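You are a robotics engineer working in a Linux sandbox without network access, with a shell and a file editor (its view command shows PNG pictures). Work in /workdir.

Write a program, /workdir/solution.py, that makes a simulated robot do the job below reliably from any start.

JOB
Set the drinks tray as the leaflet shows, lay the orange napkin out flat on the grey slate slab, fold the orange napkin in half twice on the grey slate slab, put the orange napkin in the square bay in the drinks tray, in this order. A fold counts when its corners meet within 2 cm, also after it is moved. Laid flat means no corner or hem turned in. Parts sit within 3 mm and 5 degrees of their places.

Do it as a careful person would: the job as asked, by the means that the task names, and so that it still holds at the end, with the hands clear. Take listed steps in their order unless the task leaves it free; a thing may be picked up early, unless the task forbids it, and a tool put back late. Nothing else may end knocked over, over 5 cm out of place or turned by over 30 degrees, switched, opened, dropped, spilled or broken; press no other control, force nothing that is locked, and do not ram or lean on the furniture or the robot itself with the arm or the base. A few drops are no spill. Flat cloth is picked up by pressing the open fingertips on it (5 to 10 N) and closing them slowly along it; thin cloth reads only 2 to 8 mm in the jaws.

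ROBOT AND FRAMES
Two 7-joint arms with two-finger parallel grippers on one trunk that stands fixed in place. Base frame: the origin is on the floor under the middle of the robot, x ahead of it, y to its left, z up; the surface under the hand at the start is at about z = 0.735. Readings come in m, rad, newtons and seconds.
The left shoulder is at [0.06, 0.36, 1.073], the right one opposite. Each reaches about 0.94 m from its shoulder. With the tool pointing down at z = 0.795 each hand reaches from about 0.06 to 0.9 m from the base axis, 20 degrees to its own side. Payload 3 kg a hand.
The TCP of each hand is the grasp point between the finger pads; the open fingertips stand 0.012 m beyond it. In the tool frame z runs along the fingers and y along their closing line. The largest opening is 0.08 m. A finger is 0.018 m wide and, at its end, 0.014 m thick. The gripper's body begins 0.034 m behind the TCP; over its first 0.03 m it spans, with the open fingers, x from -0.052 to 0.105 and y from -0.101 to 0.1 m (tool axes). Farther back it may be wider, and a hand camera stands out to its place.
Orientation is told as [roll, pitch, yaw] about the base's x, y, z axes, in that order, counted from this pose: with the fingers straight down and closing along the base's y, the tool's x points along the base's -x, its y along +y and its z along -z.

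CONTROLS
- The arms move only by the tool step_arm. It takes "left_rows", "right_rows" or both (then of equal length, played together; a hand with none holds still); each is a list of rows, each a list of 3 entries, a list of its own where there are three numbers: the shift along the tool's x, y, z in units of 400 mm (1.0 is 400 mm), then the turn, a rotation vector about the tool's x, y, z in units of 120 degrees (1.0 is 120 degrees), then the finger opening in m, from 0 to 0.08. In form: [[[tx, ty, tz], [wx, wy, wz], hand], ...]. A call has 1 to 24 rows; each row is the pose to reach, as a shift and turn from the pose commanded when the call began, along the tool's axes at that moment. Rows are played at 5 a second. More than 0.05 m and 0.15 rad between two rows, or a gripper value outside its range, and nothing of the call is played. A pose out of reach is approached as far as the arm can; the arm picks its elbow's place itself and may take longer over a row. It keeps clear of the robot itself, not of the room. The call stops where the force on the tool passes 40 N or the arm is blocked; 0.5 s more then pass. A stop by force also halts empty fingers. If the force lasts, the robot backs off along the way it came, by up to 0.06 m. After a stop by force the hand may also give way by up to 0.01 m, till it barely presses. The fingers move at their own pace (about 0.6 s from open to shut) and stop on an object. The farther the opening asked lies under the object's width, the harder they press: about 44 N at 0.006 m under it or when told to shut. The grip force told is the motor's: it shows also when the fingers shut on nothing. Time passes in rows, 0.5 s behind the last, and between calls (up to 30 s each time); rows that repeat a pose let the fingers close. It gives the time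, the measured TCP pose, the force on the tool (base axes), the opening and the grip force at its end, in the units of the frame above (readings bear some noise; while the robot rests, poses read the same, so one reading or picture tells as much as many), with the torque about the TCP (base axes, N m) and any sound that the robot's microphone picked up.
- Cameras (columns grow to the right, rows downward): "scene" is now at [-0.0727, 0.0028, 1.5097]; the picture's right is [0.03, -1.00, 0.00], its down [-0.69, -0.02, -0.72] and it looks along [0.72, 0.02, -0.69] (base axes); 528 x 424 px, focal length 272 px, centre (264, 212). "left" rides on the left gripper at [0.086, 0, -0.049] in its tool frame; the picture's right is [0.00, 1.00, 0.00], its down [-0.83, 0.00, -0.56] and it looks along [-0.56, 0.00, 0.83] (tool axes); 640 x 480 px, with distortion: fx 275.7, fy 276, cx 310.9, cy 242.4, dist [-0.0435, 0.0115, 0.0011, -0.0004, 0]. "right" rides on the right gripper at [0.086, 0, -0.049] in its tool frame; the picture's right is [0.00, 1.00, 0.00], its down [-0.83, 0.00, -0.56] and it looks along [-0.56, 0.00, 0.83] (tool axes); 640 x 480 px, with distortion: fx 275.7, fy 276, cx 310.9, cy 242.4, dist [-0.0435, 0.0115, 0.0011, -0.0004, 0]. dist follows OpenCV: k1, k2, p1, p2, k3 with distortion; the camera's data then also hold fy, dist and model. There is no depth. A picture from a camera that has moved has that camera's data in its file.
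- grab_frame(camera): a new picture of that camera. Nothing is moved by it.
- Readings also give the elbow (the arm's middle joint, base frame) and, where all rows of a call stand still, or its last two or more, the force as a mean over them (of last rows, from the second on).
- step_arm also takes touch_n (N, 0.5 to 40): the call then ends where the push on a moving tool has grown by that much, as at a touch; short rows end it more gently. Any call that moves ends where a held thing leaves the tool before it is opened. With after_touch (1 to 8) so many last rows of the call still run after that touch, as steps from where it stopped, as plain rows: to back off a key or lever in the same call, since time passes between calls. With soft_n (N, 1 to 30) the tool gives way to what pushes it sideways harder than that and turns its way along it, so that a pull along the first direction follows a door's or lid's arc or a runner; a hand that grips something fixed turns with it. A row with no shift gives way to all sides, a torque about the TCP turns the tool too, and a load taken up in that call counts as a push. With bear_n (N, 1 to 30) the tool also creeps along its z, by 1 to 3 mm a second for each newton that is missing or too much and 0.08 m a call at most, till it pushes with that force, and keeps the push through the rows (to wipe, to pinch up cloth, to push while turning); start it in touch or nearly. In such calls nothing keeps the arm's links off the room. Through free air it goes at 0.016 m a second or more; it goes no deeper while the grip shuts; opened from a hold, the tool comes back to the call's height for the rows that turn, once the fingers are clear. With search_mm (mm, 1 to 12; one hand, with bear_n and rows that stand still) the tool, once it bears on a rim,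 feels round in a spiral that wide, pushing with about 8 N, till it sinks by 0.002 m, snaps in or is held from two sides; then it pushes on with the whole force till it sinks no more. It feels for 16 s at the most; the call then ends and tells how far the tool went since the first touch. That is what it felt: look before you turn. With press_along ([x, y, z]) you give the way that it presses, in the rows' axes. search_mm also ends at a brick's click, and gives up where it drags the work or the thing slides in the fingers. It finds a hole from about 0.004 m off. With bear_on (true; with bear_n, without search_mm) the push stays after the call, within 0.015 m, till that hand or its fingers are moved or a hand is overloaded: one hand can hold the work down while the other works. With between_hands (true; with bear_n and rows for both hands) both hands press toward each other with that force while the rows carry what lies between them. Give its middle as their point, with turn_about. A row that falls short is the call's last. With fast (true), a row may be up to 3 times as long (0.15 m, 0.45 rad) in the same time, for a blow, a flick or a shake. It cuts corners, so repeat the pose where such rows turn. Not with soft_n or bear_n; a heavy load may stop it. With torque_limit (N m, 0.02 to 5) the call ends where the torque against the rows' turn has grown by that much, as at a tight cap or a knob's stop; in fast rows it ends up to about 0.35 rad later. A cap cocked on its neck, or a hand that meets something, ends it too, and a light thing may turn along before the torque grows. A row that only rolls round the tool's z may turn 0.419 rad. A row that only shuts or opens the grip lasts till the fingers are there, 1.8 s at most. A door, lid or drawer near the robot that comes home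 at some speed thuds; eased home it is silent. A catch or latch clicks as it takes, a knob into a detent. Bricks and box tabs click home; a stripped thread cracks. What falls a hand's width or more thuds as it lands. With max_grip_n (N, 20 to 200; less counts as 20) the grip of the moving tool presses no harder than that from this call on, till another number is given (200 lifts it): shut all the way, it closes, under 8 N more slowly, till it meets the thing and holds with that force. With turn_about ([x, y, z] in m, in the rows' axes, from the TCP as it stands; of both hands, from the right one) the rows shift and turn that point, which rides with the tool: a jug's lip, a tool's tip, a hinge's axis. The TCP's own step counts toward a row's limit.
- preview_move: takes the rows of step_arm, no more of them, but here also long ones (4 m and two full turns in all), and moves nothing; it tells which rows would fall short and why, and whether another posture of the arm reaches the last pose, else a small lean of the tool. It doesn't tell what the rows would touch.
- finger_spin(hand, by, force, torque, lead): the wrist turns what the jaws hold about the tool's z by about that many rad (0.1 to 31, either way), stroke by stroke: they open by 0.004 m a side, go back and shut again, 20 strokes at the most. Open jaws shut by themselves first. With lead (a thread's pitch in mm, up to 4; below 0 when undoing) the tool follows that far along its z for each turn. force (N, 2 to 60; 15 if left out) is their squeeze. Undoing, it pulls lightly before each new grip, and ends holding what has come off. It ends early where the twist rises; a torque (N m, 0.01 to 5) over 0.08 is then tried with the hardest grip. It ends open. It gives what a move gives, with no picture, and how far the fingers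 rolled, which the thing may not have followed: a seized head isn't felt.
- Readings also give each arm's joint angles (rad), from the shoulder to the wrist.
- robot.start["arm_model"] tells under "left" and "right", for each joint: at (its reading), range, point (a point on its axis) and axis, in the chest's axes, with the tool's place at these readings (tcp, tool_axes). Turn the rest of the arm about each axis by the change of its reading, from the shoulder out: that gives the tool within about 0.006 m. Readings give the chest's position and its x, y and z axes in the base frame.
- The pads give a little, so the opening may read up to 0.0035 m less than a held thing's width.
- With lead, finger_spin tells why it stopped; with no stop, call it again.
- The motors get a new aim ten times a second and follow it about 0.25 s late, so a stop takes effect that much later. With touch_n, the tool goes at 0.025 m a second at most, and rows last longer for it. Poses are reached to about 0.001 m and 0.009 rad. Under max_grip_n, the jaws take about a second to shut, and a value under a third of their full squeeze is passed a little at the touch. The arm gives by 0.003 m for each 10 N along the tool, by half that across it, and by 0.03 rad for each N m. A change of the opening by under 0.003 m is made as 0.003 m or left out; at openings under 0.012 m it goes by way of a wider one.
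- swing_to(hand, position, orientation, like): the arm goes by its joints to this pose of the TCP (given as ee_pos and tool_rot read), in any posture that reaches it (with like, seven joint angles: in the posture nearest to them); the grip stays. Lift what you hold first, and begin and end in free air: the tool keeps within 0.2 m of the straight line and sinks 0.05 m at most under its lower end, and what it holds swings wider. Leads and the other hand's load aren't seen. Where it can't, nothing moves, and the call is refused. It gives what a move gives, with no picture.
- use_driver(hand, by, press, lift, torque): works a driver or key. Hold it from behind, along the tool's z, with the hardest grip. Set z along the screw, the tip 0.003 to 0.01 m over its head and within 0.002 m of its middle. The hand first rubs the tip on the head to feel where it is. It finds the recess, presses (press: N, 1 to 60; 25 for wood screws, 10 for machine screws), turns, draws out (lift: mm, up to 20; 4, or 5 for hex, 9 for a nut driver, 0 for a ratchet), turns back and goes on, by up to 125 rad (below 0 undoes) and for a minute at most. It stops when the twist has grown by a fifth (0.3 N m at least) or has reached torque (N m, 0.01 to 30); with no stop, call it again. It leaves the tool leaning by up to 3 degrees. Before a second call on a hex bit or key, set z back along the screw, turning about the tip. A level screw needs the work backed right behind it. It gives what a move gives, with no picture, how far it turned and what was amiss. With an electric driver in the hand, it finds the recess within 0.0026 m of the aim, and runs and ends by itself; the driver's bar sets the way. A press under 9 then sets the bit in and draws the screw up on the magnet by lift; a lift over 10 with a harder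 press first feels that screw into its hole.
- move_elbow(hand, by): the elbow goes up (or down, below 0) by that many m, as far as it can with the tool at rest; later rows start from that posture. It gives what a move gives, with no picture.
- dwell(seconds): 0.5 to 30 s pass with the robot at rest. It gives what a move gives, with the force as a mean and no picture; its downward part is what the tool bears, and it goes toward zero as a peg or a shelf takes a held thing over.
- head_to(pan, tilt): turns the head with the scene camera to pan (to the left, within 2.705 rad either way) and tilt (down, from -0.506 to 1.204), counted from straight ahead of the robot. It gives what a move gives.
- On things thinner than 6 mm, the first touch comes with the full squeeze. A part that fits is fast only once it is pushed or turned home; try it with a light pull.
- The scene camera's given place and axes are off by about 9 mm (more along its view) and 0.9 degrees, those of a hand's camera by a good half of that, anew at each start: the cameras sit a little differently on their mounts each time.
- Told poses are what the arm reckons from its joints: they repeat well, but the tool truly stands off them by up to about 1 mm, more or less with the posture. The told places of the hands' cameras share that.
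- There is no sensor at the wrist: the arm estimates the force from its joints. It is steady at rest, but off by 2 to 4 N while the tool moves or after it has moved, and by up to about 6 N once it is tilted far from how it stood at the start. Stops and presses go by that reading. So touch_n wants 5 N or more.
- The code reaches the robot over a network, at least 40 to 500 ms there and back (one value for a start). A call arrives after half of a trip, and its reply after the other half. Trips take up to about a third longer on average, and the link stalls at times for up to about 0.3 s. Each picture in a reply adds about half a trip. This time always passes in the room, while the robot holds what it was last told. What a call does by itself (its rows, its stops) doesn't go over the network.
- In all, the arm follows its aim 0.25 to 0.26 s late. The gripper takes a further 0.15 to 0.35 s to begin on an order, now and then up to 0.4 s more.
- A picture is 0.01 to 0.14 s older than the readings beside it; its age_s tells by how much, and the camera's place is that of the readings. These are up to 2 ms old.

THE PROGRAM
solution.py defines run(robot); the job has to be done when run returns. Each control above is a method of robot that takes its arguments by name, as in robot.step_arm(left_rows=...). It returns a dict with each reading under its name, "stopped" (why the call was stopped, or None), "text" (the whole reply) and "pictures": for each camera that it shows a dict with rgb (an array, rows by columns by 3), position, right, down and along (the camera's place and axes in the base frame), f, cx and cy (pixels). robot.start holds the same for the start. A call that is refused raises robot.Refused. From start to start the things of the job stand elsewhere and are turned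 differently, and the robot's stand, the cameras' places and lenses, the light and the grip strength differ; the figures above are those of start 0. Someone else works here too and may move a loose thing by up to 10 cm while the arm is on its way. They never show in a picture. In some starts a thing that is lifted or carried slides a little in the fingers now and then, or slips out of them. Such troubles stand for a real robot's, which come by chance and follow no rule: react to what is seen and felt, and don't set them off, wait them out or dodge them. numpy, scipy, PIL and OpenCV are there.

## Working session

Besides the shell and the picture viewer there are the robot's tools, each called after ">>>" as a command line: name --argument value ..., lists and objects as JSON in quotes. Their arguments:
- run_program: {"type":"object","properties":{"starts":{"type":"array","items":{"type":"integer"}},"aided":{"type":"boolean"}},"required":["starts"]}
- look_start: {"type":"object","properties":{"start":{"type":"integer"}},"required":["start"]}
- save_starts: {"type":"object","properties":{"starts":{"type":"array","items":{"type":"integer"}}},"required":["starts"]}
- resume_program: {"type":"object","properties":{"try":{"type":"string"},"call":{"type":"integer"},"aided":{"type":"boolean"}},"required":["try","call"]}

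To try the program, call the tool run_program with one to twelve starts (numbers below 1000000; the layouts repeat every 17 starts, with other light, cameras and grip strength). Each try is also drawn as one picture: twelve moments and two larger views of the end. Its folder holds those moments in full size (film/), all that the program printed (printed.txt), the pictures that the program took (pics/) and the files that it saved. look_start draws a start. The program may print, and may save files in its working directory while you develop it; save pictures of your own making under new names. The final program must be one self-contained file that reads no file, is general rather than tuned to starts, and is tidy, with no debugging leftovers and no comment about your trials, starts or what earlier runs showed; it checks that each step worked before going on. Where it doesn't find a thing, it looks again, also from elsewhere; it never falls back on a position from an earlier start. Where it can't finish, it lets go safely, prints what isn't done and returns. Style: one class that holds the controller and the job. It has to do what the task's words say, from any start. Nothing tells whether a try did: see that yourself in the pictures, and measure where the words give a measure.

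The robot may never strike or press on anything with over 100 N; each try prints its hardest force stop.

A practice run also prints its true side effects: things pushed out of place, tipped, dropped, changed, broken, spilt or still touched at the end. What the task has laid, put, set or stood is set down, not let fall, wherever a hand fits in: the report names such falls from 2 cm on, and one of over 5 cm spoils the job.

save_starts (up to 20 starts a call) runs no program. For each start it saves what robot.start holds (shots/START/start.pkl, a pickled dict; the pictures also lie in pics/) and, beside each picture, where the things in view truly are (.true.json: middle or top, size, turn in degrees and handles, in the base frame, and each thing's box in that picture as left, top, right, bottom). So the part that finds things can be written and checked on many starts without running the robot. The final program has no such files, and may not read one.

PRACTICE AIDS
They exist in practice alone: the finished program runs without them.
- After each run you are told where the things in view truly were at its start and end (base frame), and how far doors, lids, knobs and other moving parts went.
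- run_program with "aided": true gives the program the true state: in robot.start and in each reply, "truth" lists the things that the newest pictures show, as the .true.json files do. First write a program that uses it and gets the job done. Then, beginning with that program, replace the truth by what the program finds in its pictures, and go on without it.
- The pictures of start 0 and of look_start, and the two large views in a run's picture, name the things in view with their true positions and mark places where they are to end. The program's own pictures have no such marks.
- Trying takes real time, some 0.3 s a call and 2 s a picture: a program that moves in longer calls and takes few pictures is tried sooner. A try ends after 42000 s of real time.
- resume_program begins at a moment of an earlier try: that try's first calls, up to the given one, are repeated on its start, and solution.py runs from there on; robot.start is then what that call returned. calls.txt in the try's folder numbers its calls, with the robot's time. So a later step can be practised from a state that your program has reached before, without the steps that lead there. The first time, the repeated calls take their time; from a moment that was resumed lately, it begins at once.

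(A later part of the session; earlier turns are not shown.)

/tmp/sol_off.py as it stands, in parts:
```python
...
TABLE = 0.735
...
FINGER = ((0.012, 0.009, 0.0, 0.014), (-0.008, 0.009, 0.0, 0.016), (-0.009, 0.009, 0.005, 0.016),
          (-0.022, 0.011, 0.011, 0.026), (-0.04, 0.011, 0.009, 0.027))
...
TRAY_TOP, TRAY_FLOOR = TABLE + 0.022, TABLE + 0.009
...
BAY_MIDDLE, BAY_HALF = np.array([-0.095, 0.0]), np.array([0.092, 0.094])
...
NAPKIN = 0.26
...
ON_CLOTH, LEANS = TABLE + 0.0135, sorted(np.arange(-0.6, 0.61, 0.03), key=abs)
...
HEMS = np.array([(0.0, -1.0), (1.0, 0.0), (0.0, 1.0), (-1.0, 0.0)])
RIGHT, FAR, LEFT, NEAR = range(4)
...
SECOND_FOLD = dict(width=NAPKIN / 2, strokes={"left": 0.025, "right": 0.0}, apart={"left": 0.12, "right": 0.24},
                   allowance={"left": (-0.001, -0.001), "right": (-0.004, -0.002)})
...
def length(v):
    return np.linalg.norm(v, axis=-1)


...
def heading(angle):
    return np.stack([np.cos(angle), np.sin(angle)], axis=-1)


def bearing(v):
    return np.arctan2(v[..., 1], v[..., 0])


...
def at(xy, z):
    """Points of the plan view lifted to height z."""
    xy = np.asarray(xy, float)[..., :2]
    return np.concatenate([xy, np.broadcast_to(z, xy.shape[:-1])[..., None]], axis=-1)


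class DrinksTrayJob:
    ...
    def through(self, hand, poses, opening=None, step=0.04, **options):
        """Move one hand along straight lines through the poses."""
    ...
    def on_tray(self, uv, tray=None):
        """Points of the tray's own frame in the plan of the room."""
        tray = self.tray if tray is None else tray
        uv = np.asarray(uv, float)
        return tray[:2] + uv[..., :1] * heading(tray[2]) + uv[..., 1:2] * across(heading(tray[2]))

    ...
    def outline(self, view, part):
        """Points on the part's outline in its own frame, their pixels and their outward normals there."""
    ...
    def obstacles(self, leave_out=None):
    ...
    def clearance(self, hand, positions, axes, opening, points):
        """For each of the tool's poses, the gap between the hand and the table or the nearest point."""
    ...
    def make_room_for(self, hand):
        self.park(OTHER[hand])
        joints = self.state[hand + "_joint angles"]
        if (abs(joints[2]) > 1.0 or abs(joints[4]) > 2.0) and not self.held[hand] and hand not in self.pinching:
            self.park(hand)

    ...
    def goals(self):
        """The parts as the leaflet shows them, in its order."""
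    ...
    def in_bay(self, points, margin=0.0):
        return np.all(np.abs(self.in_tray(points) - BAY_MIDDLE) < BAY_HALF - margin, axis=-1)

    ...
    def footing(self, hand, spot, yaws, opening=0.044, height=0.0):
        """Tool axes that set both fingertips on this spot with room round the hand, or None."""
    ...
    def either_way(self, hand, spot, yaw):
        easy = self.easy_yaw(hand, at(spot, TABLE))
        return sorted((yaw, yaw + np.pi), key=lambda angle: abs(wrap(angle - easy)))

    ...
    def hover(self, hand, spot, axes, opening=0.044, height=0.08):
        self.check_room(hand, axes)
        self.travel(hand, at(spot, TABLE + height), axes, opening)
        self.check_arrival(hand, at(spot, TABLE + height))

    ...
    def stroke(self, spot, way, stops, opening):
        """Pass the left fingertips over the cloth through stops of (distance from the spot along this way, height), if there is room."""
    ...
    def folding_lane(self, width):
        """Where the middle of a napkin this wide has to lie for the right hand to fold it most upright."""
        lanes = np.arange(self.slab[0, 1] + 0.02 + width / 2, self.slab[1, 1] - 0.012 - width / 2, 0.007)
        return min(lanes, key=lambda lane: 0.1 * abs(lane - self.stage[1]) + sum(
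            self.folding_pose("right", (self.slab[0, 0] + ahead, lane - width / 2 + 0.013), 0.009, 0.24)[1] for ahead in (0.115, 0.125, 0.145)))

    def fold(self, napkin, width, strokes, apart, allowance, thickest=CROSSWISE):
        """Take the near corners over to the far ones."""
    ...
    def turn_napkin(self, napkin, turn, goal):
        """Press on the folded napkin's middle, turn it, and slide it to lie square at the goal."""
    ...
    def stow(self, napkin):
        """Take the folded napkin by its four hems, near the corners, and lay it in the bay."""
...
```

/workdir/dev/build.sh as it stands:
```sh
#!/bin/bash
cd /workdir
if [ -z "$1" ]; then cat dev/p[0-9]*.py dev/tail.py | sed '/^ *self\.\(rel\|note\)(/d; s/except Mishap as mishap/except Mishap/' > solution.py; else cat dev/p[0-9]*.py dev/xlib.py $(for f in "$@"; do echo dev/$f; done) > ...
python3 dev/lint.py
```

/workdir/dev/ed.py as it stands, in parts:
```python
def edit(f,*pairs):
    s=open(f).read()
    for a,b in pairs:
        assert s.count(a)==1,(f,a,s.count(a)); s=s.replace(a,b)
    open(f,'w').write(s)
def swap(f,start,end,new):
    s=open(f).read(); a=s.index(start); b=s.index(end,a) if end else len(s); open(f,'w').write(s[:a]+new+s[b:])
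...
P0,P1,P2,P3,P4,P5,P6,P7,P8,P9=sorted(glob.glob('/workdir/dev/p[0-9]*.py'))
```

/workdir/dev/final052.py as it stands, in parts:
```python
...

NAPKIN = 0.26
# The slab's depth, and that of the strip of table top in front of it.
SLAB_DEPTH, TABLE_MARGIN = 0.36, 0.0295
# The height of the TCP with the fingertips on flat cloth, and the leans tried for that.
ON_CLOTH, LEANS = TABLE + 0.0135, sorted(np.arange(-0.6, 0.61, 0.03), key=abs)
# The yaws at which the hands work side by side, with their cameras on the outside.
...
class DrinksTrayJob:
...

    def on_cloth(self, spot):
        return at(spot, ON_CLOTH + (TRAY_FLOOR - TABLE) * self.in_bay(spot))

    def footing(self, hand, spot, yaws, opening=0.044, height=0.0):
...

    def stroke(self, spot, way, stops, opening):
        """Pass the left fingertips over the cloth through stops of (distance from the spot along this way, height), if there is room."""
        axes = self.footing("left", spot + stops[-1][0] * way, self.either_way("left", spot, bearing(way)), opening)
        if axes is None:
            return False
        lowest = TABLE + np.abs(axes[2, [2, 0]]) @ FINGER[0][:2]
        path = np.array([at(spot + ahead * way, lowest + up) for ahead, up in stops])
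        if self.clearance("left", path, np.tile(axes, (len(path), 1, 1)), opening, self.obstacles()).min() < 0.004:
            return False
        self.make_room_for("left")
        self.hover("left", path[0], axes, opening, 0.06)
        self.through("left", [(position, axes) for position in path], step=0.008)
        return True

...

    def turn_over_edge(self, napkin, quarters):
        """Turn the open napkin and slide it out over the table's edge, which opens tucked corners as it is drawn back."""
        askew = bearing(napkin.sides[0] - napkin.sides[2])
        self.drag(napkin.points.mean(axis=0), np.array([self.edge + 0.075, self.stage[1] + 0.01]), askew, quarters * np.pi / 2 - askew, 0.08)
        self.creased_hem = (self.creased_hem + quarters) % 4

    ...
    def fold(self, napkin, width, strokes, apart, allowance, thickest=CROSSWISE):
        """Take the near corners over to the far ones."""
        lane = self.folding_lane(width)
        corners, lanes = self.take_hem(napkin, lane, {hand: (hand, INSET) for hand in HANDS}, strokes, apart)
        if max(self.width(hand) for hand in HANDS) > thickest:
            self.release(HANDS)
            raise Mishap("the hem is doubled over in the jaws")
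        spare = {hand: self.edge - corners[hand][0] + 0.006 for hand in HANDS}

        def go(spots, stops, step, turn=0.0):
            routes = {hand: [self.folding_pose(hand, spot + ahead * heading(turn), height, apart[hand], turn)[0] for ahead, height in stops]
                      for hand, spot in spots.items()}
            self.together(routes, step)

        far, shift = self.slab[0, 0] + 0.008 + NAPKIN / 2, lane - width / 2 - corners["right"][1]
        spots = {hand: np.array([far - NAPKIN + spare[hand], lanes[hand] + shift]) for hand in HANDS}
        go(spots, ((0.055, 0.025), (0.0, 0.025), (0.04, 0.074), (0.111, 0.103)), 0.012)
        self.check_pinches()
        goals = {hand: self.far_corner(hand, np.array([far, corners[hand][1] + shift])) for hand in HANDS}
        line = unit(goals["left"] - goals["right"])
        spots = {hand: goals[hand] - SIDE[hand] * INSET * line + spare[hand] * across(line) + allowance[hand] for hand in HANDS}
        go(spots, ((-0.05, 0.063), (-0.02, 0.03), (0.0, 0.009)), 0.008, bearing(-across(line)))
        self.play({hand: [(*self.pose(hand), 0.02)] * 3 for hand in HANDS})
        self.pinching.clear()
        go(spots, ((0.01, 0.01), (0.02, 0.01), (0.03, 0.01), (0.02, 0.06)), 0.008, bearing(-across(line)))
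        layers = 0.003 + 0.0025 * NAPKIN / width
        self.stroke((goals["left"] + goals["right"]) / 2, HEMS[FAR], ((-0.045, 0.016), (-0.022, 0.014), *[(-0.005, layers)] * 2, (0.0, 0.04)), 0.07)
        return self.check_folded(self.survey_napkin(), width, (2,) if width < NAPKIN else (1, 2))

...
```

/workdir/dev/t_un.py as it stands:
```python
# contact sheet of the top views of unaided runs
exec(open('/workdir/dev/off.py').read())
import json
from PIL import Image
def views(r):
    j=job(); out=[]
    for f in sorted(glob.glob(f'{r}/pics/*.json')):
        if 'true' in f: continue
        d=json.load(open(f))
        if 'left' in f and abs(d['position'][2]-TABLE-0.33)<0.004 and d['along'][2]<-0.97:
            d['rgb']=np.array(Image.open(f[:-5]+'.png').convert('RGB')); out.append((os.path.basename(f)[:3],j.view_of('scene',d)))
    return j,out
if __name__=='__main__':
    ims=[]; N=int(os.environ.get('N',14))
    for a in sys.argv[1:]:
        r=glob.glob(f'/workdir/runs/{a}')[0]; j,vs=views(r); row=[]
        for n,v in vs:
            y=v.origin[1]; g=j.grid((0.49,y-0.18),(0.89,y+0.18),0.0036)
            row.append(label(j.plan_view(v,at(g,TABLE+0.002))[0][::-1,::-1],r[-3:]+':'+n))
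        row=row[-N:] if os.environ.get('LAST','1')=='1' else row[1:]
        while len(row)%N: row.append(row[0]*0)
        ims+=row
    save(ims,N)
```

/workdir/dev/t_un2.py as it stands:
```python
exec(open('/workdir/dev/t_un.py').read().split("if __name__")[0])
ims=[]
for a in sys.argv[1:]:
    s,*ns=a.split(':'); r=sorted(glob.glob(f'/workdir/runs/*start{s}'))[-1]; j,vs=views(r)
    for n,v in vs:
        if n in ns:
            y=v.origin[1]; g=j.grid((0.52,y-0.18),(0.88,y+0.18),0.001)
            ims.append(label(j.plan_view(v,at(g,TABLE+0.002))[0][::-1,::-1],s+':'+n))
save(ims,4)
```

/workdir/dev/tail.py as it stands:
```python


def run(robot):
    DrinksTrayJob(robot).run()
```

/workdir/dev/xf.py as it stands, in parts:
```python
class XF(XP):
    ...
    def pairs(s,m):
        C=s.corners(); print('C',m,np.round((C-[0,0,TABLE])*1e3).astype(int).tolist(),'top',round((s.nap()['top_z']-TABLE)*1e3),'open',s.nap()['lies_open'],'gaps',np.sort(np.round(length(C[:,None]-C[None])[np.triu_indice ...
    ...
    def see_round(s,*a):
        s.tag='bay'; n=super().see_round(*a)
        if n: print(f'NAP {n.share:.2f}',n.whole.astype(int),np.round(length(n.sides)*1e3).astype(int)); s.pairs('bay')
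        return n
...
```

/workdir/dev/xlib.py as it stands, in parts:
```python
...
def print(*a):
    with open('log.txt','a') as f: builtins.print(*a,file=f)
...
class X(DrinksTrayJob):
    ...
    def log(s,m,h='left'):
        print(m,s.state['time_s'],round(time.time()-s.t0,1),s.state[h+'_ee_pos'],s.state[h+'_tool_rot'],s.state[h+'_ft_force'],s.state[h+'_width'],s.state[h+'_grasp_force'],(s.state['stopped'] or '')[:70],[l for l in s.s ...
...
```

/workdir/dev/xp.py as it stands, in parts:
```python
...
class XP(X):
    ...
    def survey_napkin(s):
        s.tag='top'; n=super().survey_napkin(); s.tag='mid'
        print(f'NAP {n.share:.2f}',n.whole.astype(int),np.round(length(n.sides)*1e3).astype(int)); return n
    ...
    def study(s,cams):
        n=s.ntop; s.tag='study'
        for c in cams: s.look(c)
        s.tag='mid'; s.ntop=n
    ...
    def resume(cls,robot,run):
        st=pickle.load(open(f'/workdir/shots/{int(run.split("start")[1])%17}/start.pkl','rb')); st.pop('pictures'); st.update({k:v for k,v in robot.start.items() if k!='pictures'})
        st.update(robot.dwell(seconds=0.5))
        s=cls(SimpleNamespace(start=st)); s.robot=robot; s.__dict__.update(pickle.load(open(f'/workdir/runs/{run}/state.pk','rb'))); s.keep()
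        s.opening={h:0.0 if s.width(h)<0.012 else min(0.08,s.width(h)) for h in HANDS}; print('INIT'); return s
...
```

View /workdir/v/a.png

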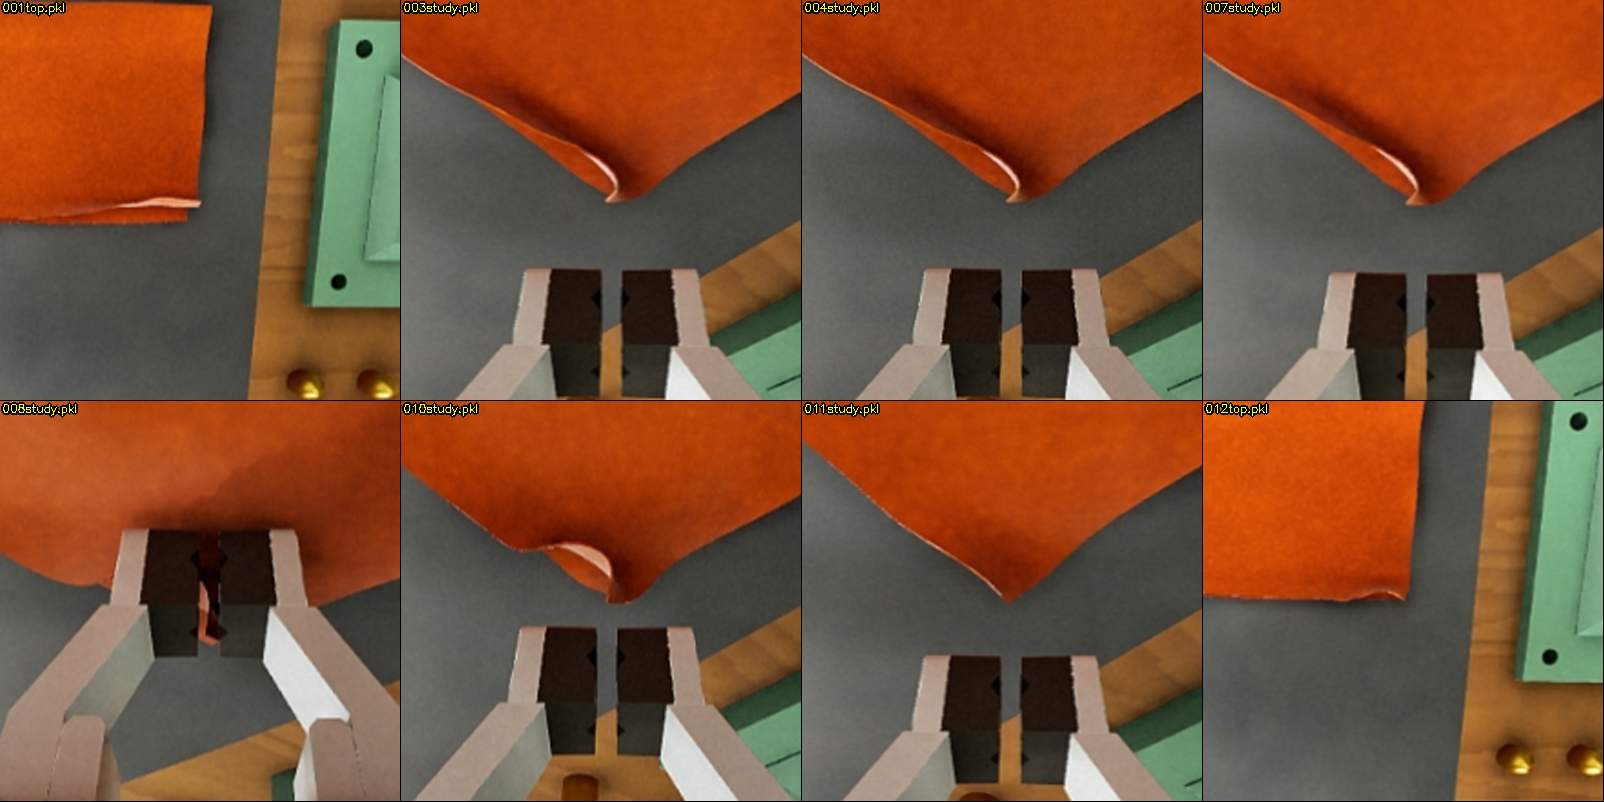

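```bash
cd /workdir; cat dev/ed.py; python3 - <<'E'
exec(open('/workdir/dev/ed.py').read())
swap(P8,'    def stroke(self','    def turn_over_edge','''    def stroke(self, hand, spot, way, stops, opening):
        """Pass the fingertips over the cloth through stops of (distance from the spot along this way, height), if there is room."""
        axes = self.footing(hand, spot + stops[-1][0] * way, self.either_way(hand, spot, bearing(way)), opening)
        if axes is None:
            return False
        lowest = self.ground(spot) + np.abs(axes[2, [2, 0]]) @ FINGER[0][:2]
        path = np.array([at(spot + ahead * way, lowest + up) for ahead, up in stops])
        if self.clearance(hand, path, np.tile(axes, (len(path), 1, 1)), opening, self.obstacles()).min() < 0.004:
            return False
        self.make_room_for(hand)
        self.hover(hand, path[0], axes, opening, path[0, 2] - TABLE + 0.03)
        self.through(hand, [(position, axes) for position in path], step=0.008)
        return True

    def wipe_corner(self, hand, corner, outward, layers):
        """Stroke outwards over a corner, along a hem where room is short, and press it flat."""
        stops = np.array([(-0.06, 0.016), (-0.05, 0.005), (0.01, 0.004), *[(0.019, 0.001)] * 5, (0.025, 0.04)]) + (0.0, LAYER * (layers - 1))
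        for turn, inset in ((0.0, 0.03), (0.45, 0.027), (-0.45, 0.027), (0.8, 0.025), (-0.8, 0.025), (0.0, 0.045)):
            if self.stroke(hand, corner - inset * heading(outward), heading(outward + turn), stops, 0.004):
                return

    def wipe_corners(self, napkin):
        """Wipe the corners that do not show whole."""
        frame = cv2.boxPoints(cv2.minAreaRect(napkin.outline.astype(np.float32))).astype(float)
        for point in napkin.points[~napkin.whole]:
            corner = frame[length(frame - point).argmin()]
            self.wipe_corner("left", corner, bearing(corner - frame.mean(axis=0)), 1)

''')
edit(P8,('''    def on_cloth(self, spot):
        return at(spot, ON_CLOTH + (TRAY_FLOOR - TABLE) * self.in_bay(spot))
''','''    def ground(self, spot):
        return TRAY_FLOOR if self.in_bay(spot) else TABLE

    def on_cloth(self, spot):
        return at(spot, self.ground(spot) + ON_CLOTH)
'''))
edit(P0,('NAPKIN = 0.26\n','NAPKIN, LAYER = 0.26, 0.0016\n'),('ON_CLOTH, LEANS = TABLE + 0.0135,','ON_CLOTH, LEANS = 0.0135,'))
edit(P9,('self.stroke((goals["left"] + goals["right"]) / 2, HEMS[FAR]','self.stroke("left", (goals["left"] + goals["right"]) / 2, HEMS[FAR]'))
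E
grep -n "ON_CLOTH\|on_cloth(" dev/p*.py | cut -c1-170
cat > dev/x22.py <<'E'
class XQ(XF):
    def tipinfo(s,m,hand='left'):
        s.study([hand]); s.pairs(m)
    def wipe_corner(s,h,c,o,l):
        super().wipe_corner(h,c,o,l); s.log('wiped',h); s.tipinfo('wiped',h)
@guarded
def run(robot):
    s=XQ.resume(robot,'049_start147'); s.lanes=np.array([s.slab[0,1],s.slab[1,1]]); s.steps_done=2
    n=s.survey_napkin()
    s.wipe_corner('left',np.array([.677,.429]),0.5,2)
    s.wipe_corner('left',np.array([.676,.167]),-0.5,2)
    n=s.survey_napkin()
    n=s.turn_napkin(n,np.pi/2,np.array([s.slab[0,0]+0.15,s.folding_lane(NAPKIN/2)]))
    n=s.fold(n,**SECOND_FOLD)
    s.wipe_corner('left',n.points[2],np.pi/4,4)
    n=s.survey_napkin()
    s.stow(n)
    n=s.see_round('left',s.on_tray(BAY_MIDDLE))
    s.wipe_corner('left',n.points[0],bearing(n.points[0]-n.points[2]),4)
    n=s.see_round('left',s.on_tray(BAY_MIDDLE))
    print('END')
E
dev/build.sh xp.py xf.py x22.py
```

```text
def edit(f,*pairs):
    s=open(f).read()
    for a,b in pairs:
        assert s.count(a)==1,(f,a,s.count(a)); s=s.replace(a,b)
    open(f,'w').write(s)
def swap(f,start,end,new):
    s=open(f).read(); a=s.index(start); b=s.index(end,a) if end else len(s); open(f,'w').write(s[:a]+new+s[b:])
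import glob
P0,P1,P2,P3,P4,P5,P6,P7,P8,P9=sorted(glob.glob('/workdir/dev/p[0-9]*.py'))
dev/p0_head.py:96:ON_CLOTH, LEANS = 0.0135, sorted(np.arange(-0.6, 0.61, 0.03), key=abs)
dev/p8_cloth.py:12:    def on_cloth(self, spot):
dev/p8_cloth.py:13:        return at(spot, self.ground(spot) + ON_CLOTH)
dev/p8_cloth.py:21:        positions = np.tile(self.on_cloth(spot) + height * UP, (len(axes), 1))
dev/p8_cloth.py:44:        self.move(hand, self.on_cloth(spot) + 0.016 * UP, axes, step=0.012)
dev/p8_cloth.py:45:        self.move(hand, self.on_cloth(spot) - 0.0135 * UP, axes, step=0.005, touch_n=6)
dev/p8_cloth.py:46:        self.check_arrival(hand, self.on_cloth(spot))
dev/p8_cloth.py:169:        return self.see_napkin(self.look_down(hand, middle), self.on_cloth(middle)[2] - 0.008, area)
UNUSED {'run'}
```

>>> resume_program --try "049_start147" --call 422 --aided true

```text
start 147: the program ran to its end; ended at 1178 s after 129 calls; force stops 0; side effects: none; picture: runs/055_start147/film.png
truly, at the start (base frame, m): walnut drinks tray middle [0.787, -0.067, 0.746], turned -94.0 degrees; walnut wine decanter middle [0.807, -0.332, 0.799], turned -94.0 degrees; amber glass stopper middle [0.735, -0.323, 0.754], turned -86.0 degrees; green liqueur glass middle [0.598, 0.119, 0.762], turned -100.0 degrees; green liqueur glass middle [0.607, 0.017, 0.762], turned 115.0 degrees; green liqueur glass middle [0.534, 0.018, 0.762], turned 168.0 degrees; green liqueur glass middle [0.569, -0.131, 0.762], turned 104.0 degrees; green liqueur glass middle [0.534, -0.219, 0.762], turned -2.0 degrees; green liqueur glass middle [0.604, -0.21, 0.762], turned -153.0 degrees; yellow olive pot middle [0.67, -0.368, 0.759], turned -89.0 degrees; yellow pot lid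 middle [0.58, -0.338, 0.75], turned -36.0 degrees; orange napkin middle [0.685, 0.237, 0.75], its own corners [[0.693, 0.295, 0.736], [0.732, 0.222, 0.738], [0.739, 0.235, 0.761], [0.588, 0.304, 0.736]], 30% lying open; grey slate slab top [0.72, 0.313, 0.735], turned 0.0 degrees; square bay in the drinks tray top [0.793, 0.028, 0.743], turned -94.0 degrees; wooden stopper ring middle [0.735, -0.323, 0.743], turned -86.0 degrees
truly, at the end (base frame, m): walnut drinks tray middle [0.786, -0.067, 0.746], turned -94.0 degrees; walnut wine decanter middle [0.83, -0.106, 0.807], turned -70.0 degrees; amber glass stopper middle [0.83, -0.106, 0.875], turned 9.0 degrees; green liqueur glass middle [0.775, -0.229, 0.77], turned -145.0 degrees; green liqueur glass middle [0.716, -0.168, 0.77], turned 123.0 degrees; green liqueur glass middle [0.711, -0.224, 0.77], turned 131.0 degrees; green liqueur glass middle [0.78, -0.173, 0.77], turned 97.0 degrees; green liqueur glass middle [0.843, -0.178, 0.77], turned 8.0 degrees; green liqueur glass middle [0.838, -0.233, 0.77], turned -176.0 degrees; yellow olive pot middle [0.734, -0.099, 0.767], turned -97.0 degrees; yellow pot lid middle [0.734, -0.1, 0.799], turned -43.0 degrees; orange napkin middle [0.786, 0.024, 0.746], its own corners [[0.718, -0.032, 0.745], [0.718, -0.034, 0.746], [0.728, -0.035, 0.756], [0.717, -0.033, 0.744]], 26% lying open; grey slate slab top [0.72, 0.313, 0.735], turned 0.0 degrees; square bay in the drinks tray top [0.793, 0.028, 0.743], turned -94.0 degrees; leaflet middle [1.056, -0.055, 0.868], turned -88.0 degrees; wooden stopper ring middle [0.736, -0.323, 0.743], turned -86.0 degrees
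```

```bash
cd /workdir; grep "^C \|^wiped\|MISHAP\|CRASH\|^DO\|^NOTE\|Error\|^END" runs/055_start147/log.txt | cut -c1-170
```

```text
C 1 [[673, 168, 3], [665, 432, 18], [677, 429, 1], [676, 167, 1]] top 18 open 0.51 gaps [  4  21 261 262 265 266]
wiped 871.6 17.4 [0.6728, 0.4265, 0.788] [0.007, 0.003, 0.508] [-0.8, -0.8, 0.1] 0.0039 0.1  []
C wiped [[673, 168, 4], [679, 433, 13], [679, 430, 1], [676, 167, 1]] top 14 open 0.5 gaps [  4  12 262 263 265 266]
wiped 880.8 29.9 [0.6719, 0.1694, 0.7887] [0.0, 0.005, -0.498] [-1.1, -1.0, -1.2] 0.0039 0.1  []
C wiped [[673, 168, 4], [679, 433, 13], [679, 430, 1], [676, 167, 1]] top 14 open 0.5 gaps [  4  12 262 263 265 266]
C 4 [[673, 168, 4], [679, 433, 13], [679, 430, 1], [676, 167, 1]] top 14 open 0.5 gaps [  4  12 262 263 265 266]
DO turn_napkin 4 885.4
C 5 [[826, 376, 4], [561, 383, 13], [564, 384, 1], [828, 378, 1]] top 14 open 0.51 gaps [  4  12 262 264 265 267]
C 6 [[822, 294, 4], [558, 293, 13], [561, 294, 1], [824, 296, 1]] top 14 open 0.5 gaps [  4  12 261 263 264 266]
DO fold 6 925.5
DO draw_hem 6 925.5
C 7 [[757, 299, 4], [491, 295, 12], [500, 297, -11], [760, 301, 1]] top 13 open 0.52 gaps [  5  25 257 260 266 269]
NOTE [0.4928 0.4931] 0.510499999999999
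C 12 [[689, 294, 2], [693, 296, 4], [681, 296, 14], [691, 296, 1]] top 17 open 0.26 gaps [ 3  4  5 15 16 16]
NOTE [ 0.0006 -0.0011  0.0027] 0.0033 [np.float64(0.0039)]
wiped 1050.1 336.2 [0.6873, 0.2937, 0.7924] [0.003, -0.004, -2.357] [-0.3, -0.8, -1.6] 0.0039 0.1  []
C wiped [[689, 294, 2], [693, 296, 4], [681, 296, 14], [691, 296, 1]] top 17 open 0.26 gaps [ 3  4  5 15 16 16]
C 14 [[689, 294, 2], [693, 296, 4], [681, 296, 14], [691, 296, 1]] top 17 open 0.26 gaps [ 3  4  5 15 16 16]
DO stow 14 1057.9
DO turn_napkin 15 1061.2
C 16 [[566, 253, 2], [563, 252, 4], [575, 251, 14], [564, 252, 1]] top 16 open 0.27 gaps [ 2  3  4 15 16 17]
DO draw_hem 16 1083.9
C 17 [[494, 252, 2], [490, 251, 4], [503, 251, 14], [493, 251, -6]] top 15 open 0.27 gaps [ 5  8 10 15 16 22]
NOTE [0.4892 0.4902] 0.510499999999999
C bay [[718, -32, 10], [718, -34, 11], [728, -35, 21], [717, -33, 9]] top 22 open 0.26 gaps [ 2  2  2 14 15 16]
NOTE [-0.0009  0.0047 -0.0009] 0.0039 []
C bay [[718, -32, 10], [718, -34, 11], [728, -35, 21], [717, -33, 9]] top 22 open 0.26 gaps [ 2  2  2 14 15 16]
wiped 1171.9 625.2 [0.7352, -0.0383, 0.8018] [-0.004, -0.208, -1.618] [-0.2, 0.6, -0.2] 0.0036 0.0  []
C wiped [[718, -32, 10], [718, -34, 11], [728, -35, 21], [717, -33, 9]] top 22 open 0.26 gaps [ 2  2  2 14 15 16]
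C bay [[718, -32, 10], [718, -34, 11], [728, -35, 21], [717, -33, 9]] top 22 open 0.26 gaps [ 2  2  2 14 15 16]
END
```

```bash
cd /workdir; N=13 LAST=0 python3 dev/t_un.py 052_start{181,180,182,187}; tail -12 runs/052_start181/calls.txt | tr '\n' ';'
```

```text
554 1458.4 s step_arm;555 1462.9 s step_arm;556 1465.0 s step_arm;557 1467.2 s step_arm;558 1473.7 s step_arm;559 1475.9 s step_arm;560 1481.3 s swing_to;561 1488.1 s step_arm;562 1488.5 s grab_frame;563 1490.6 s step_arm;564 1491.0 s grab_frame;565 1496.9 s step_arm;
```

View /workdir/v/a.png

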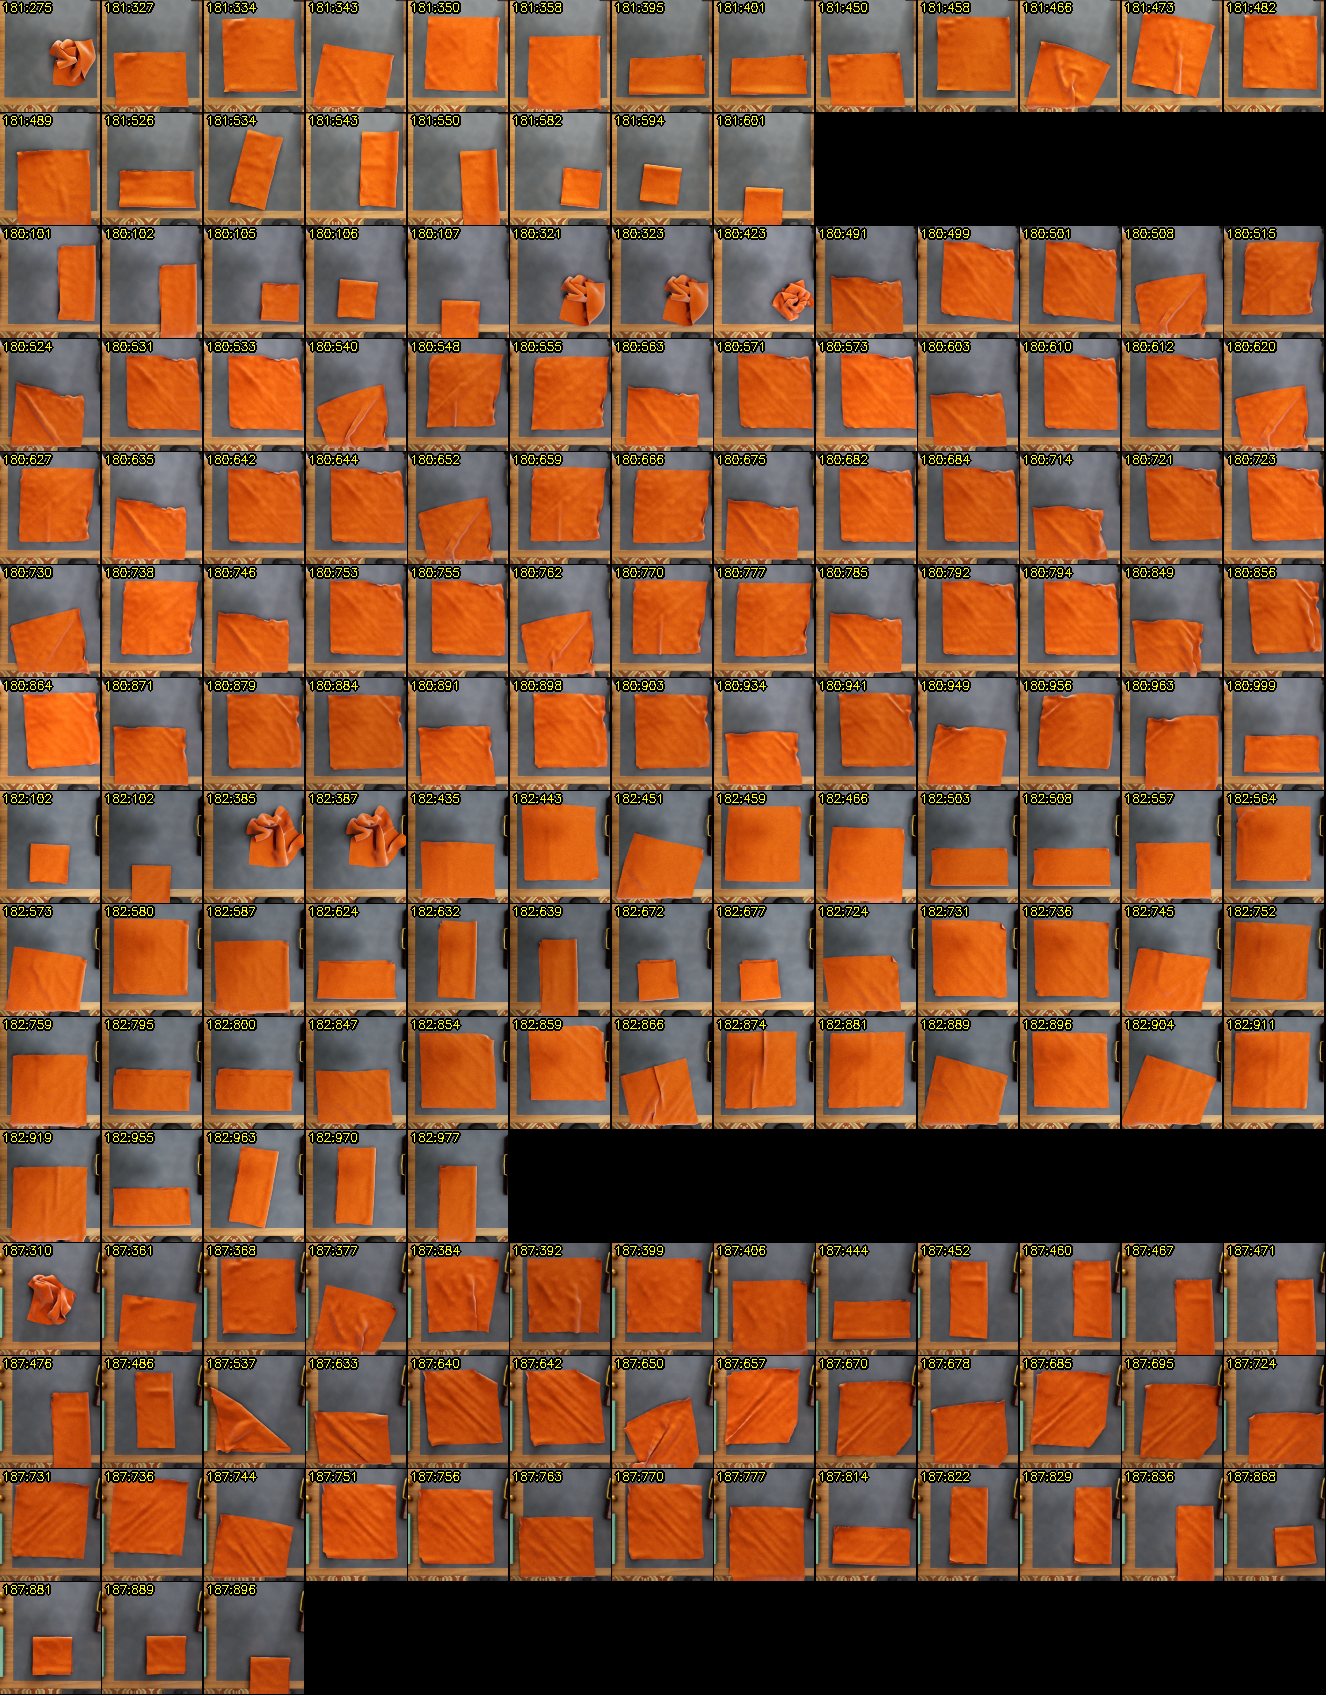

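```bash
cd /workdir; sed -i "s/os.path.basename(f)\[:3\]/os.path.basename(f).split('_')[0]/; s/for f in sorted(glob.glob(f'{r}\/pics\/\*.json')):/for f in sorted(glob.glob(f'{r}\/pics\/*.json'),key=lambda f:int(os.path.basename(f).split('_')[0])):/" dev/t_un.py; python3 dev/t_un2.py 181:350:395:482:526:582 182:459:503:580:624:672:752:795 187:399:444:460:467 180:531:956:999:1010
```

```text
(no output)
```

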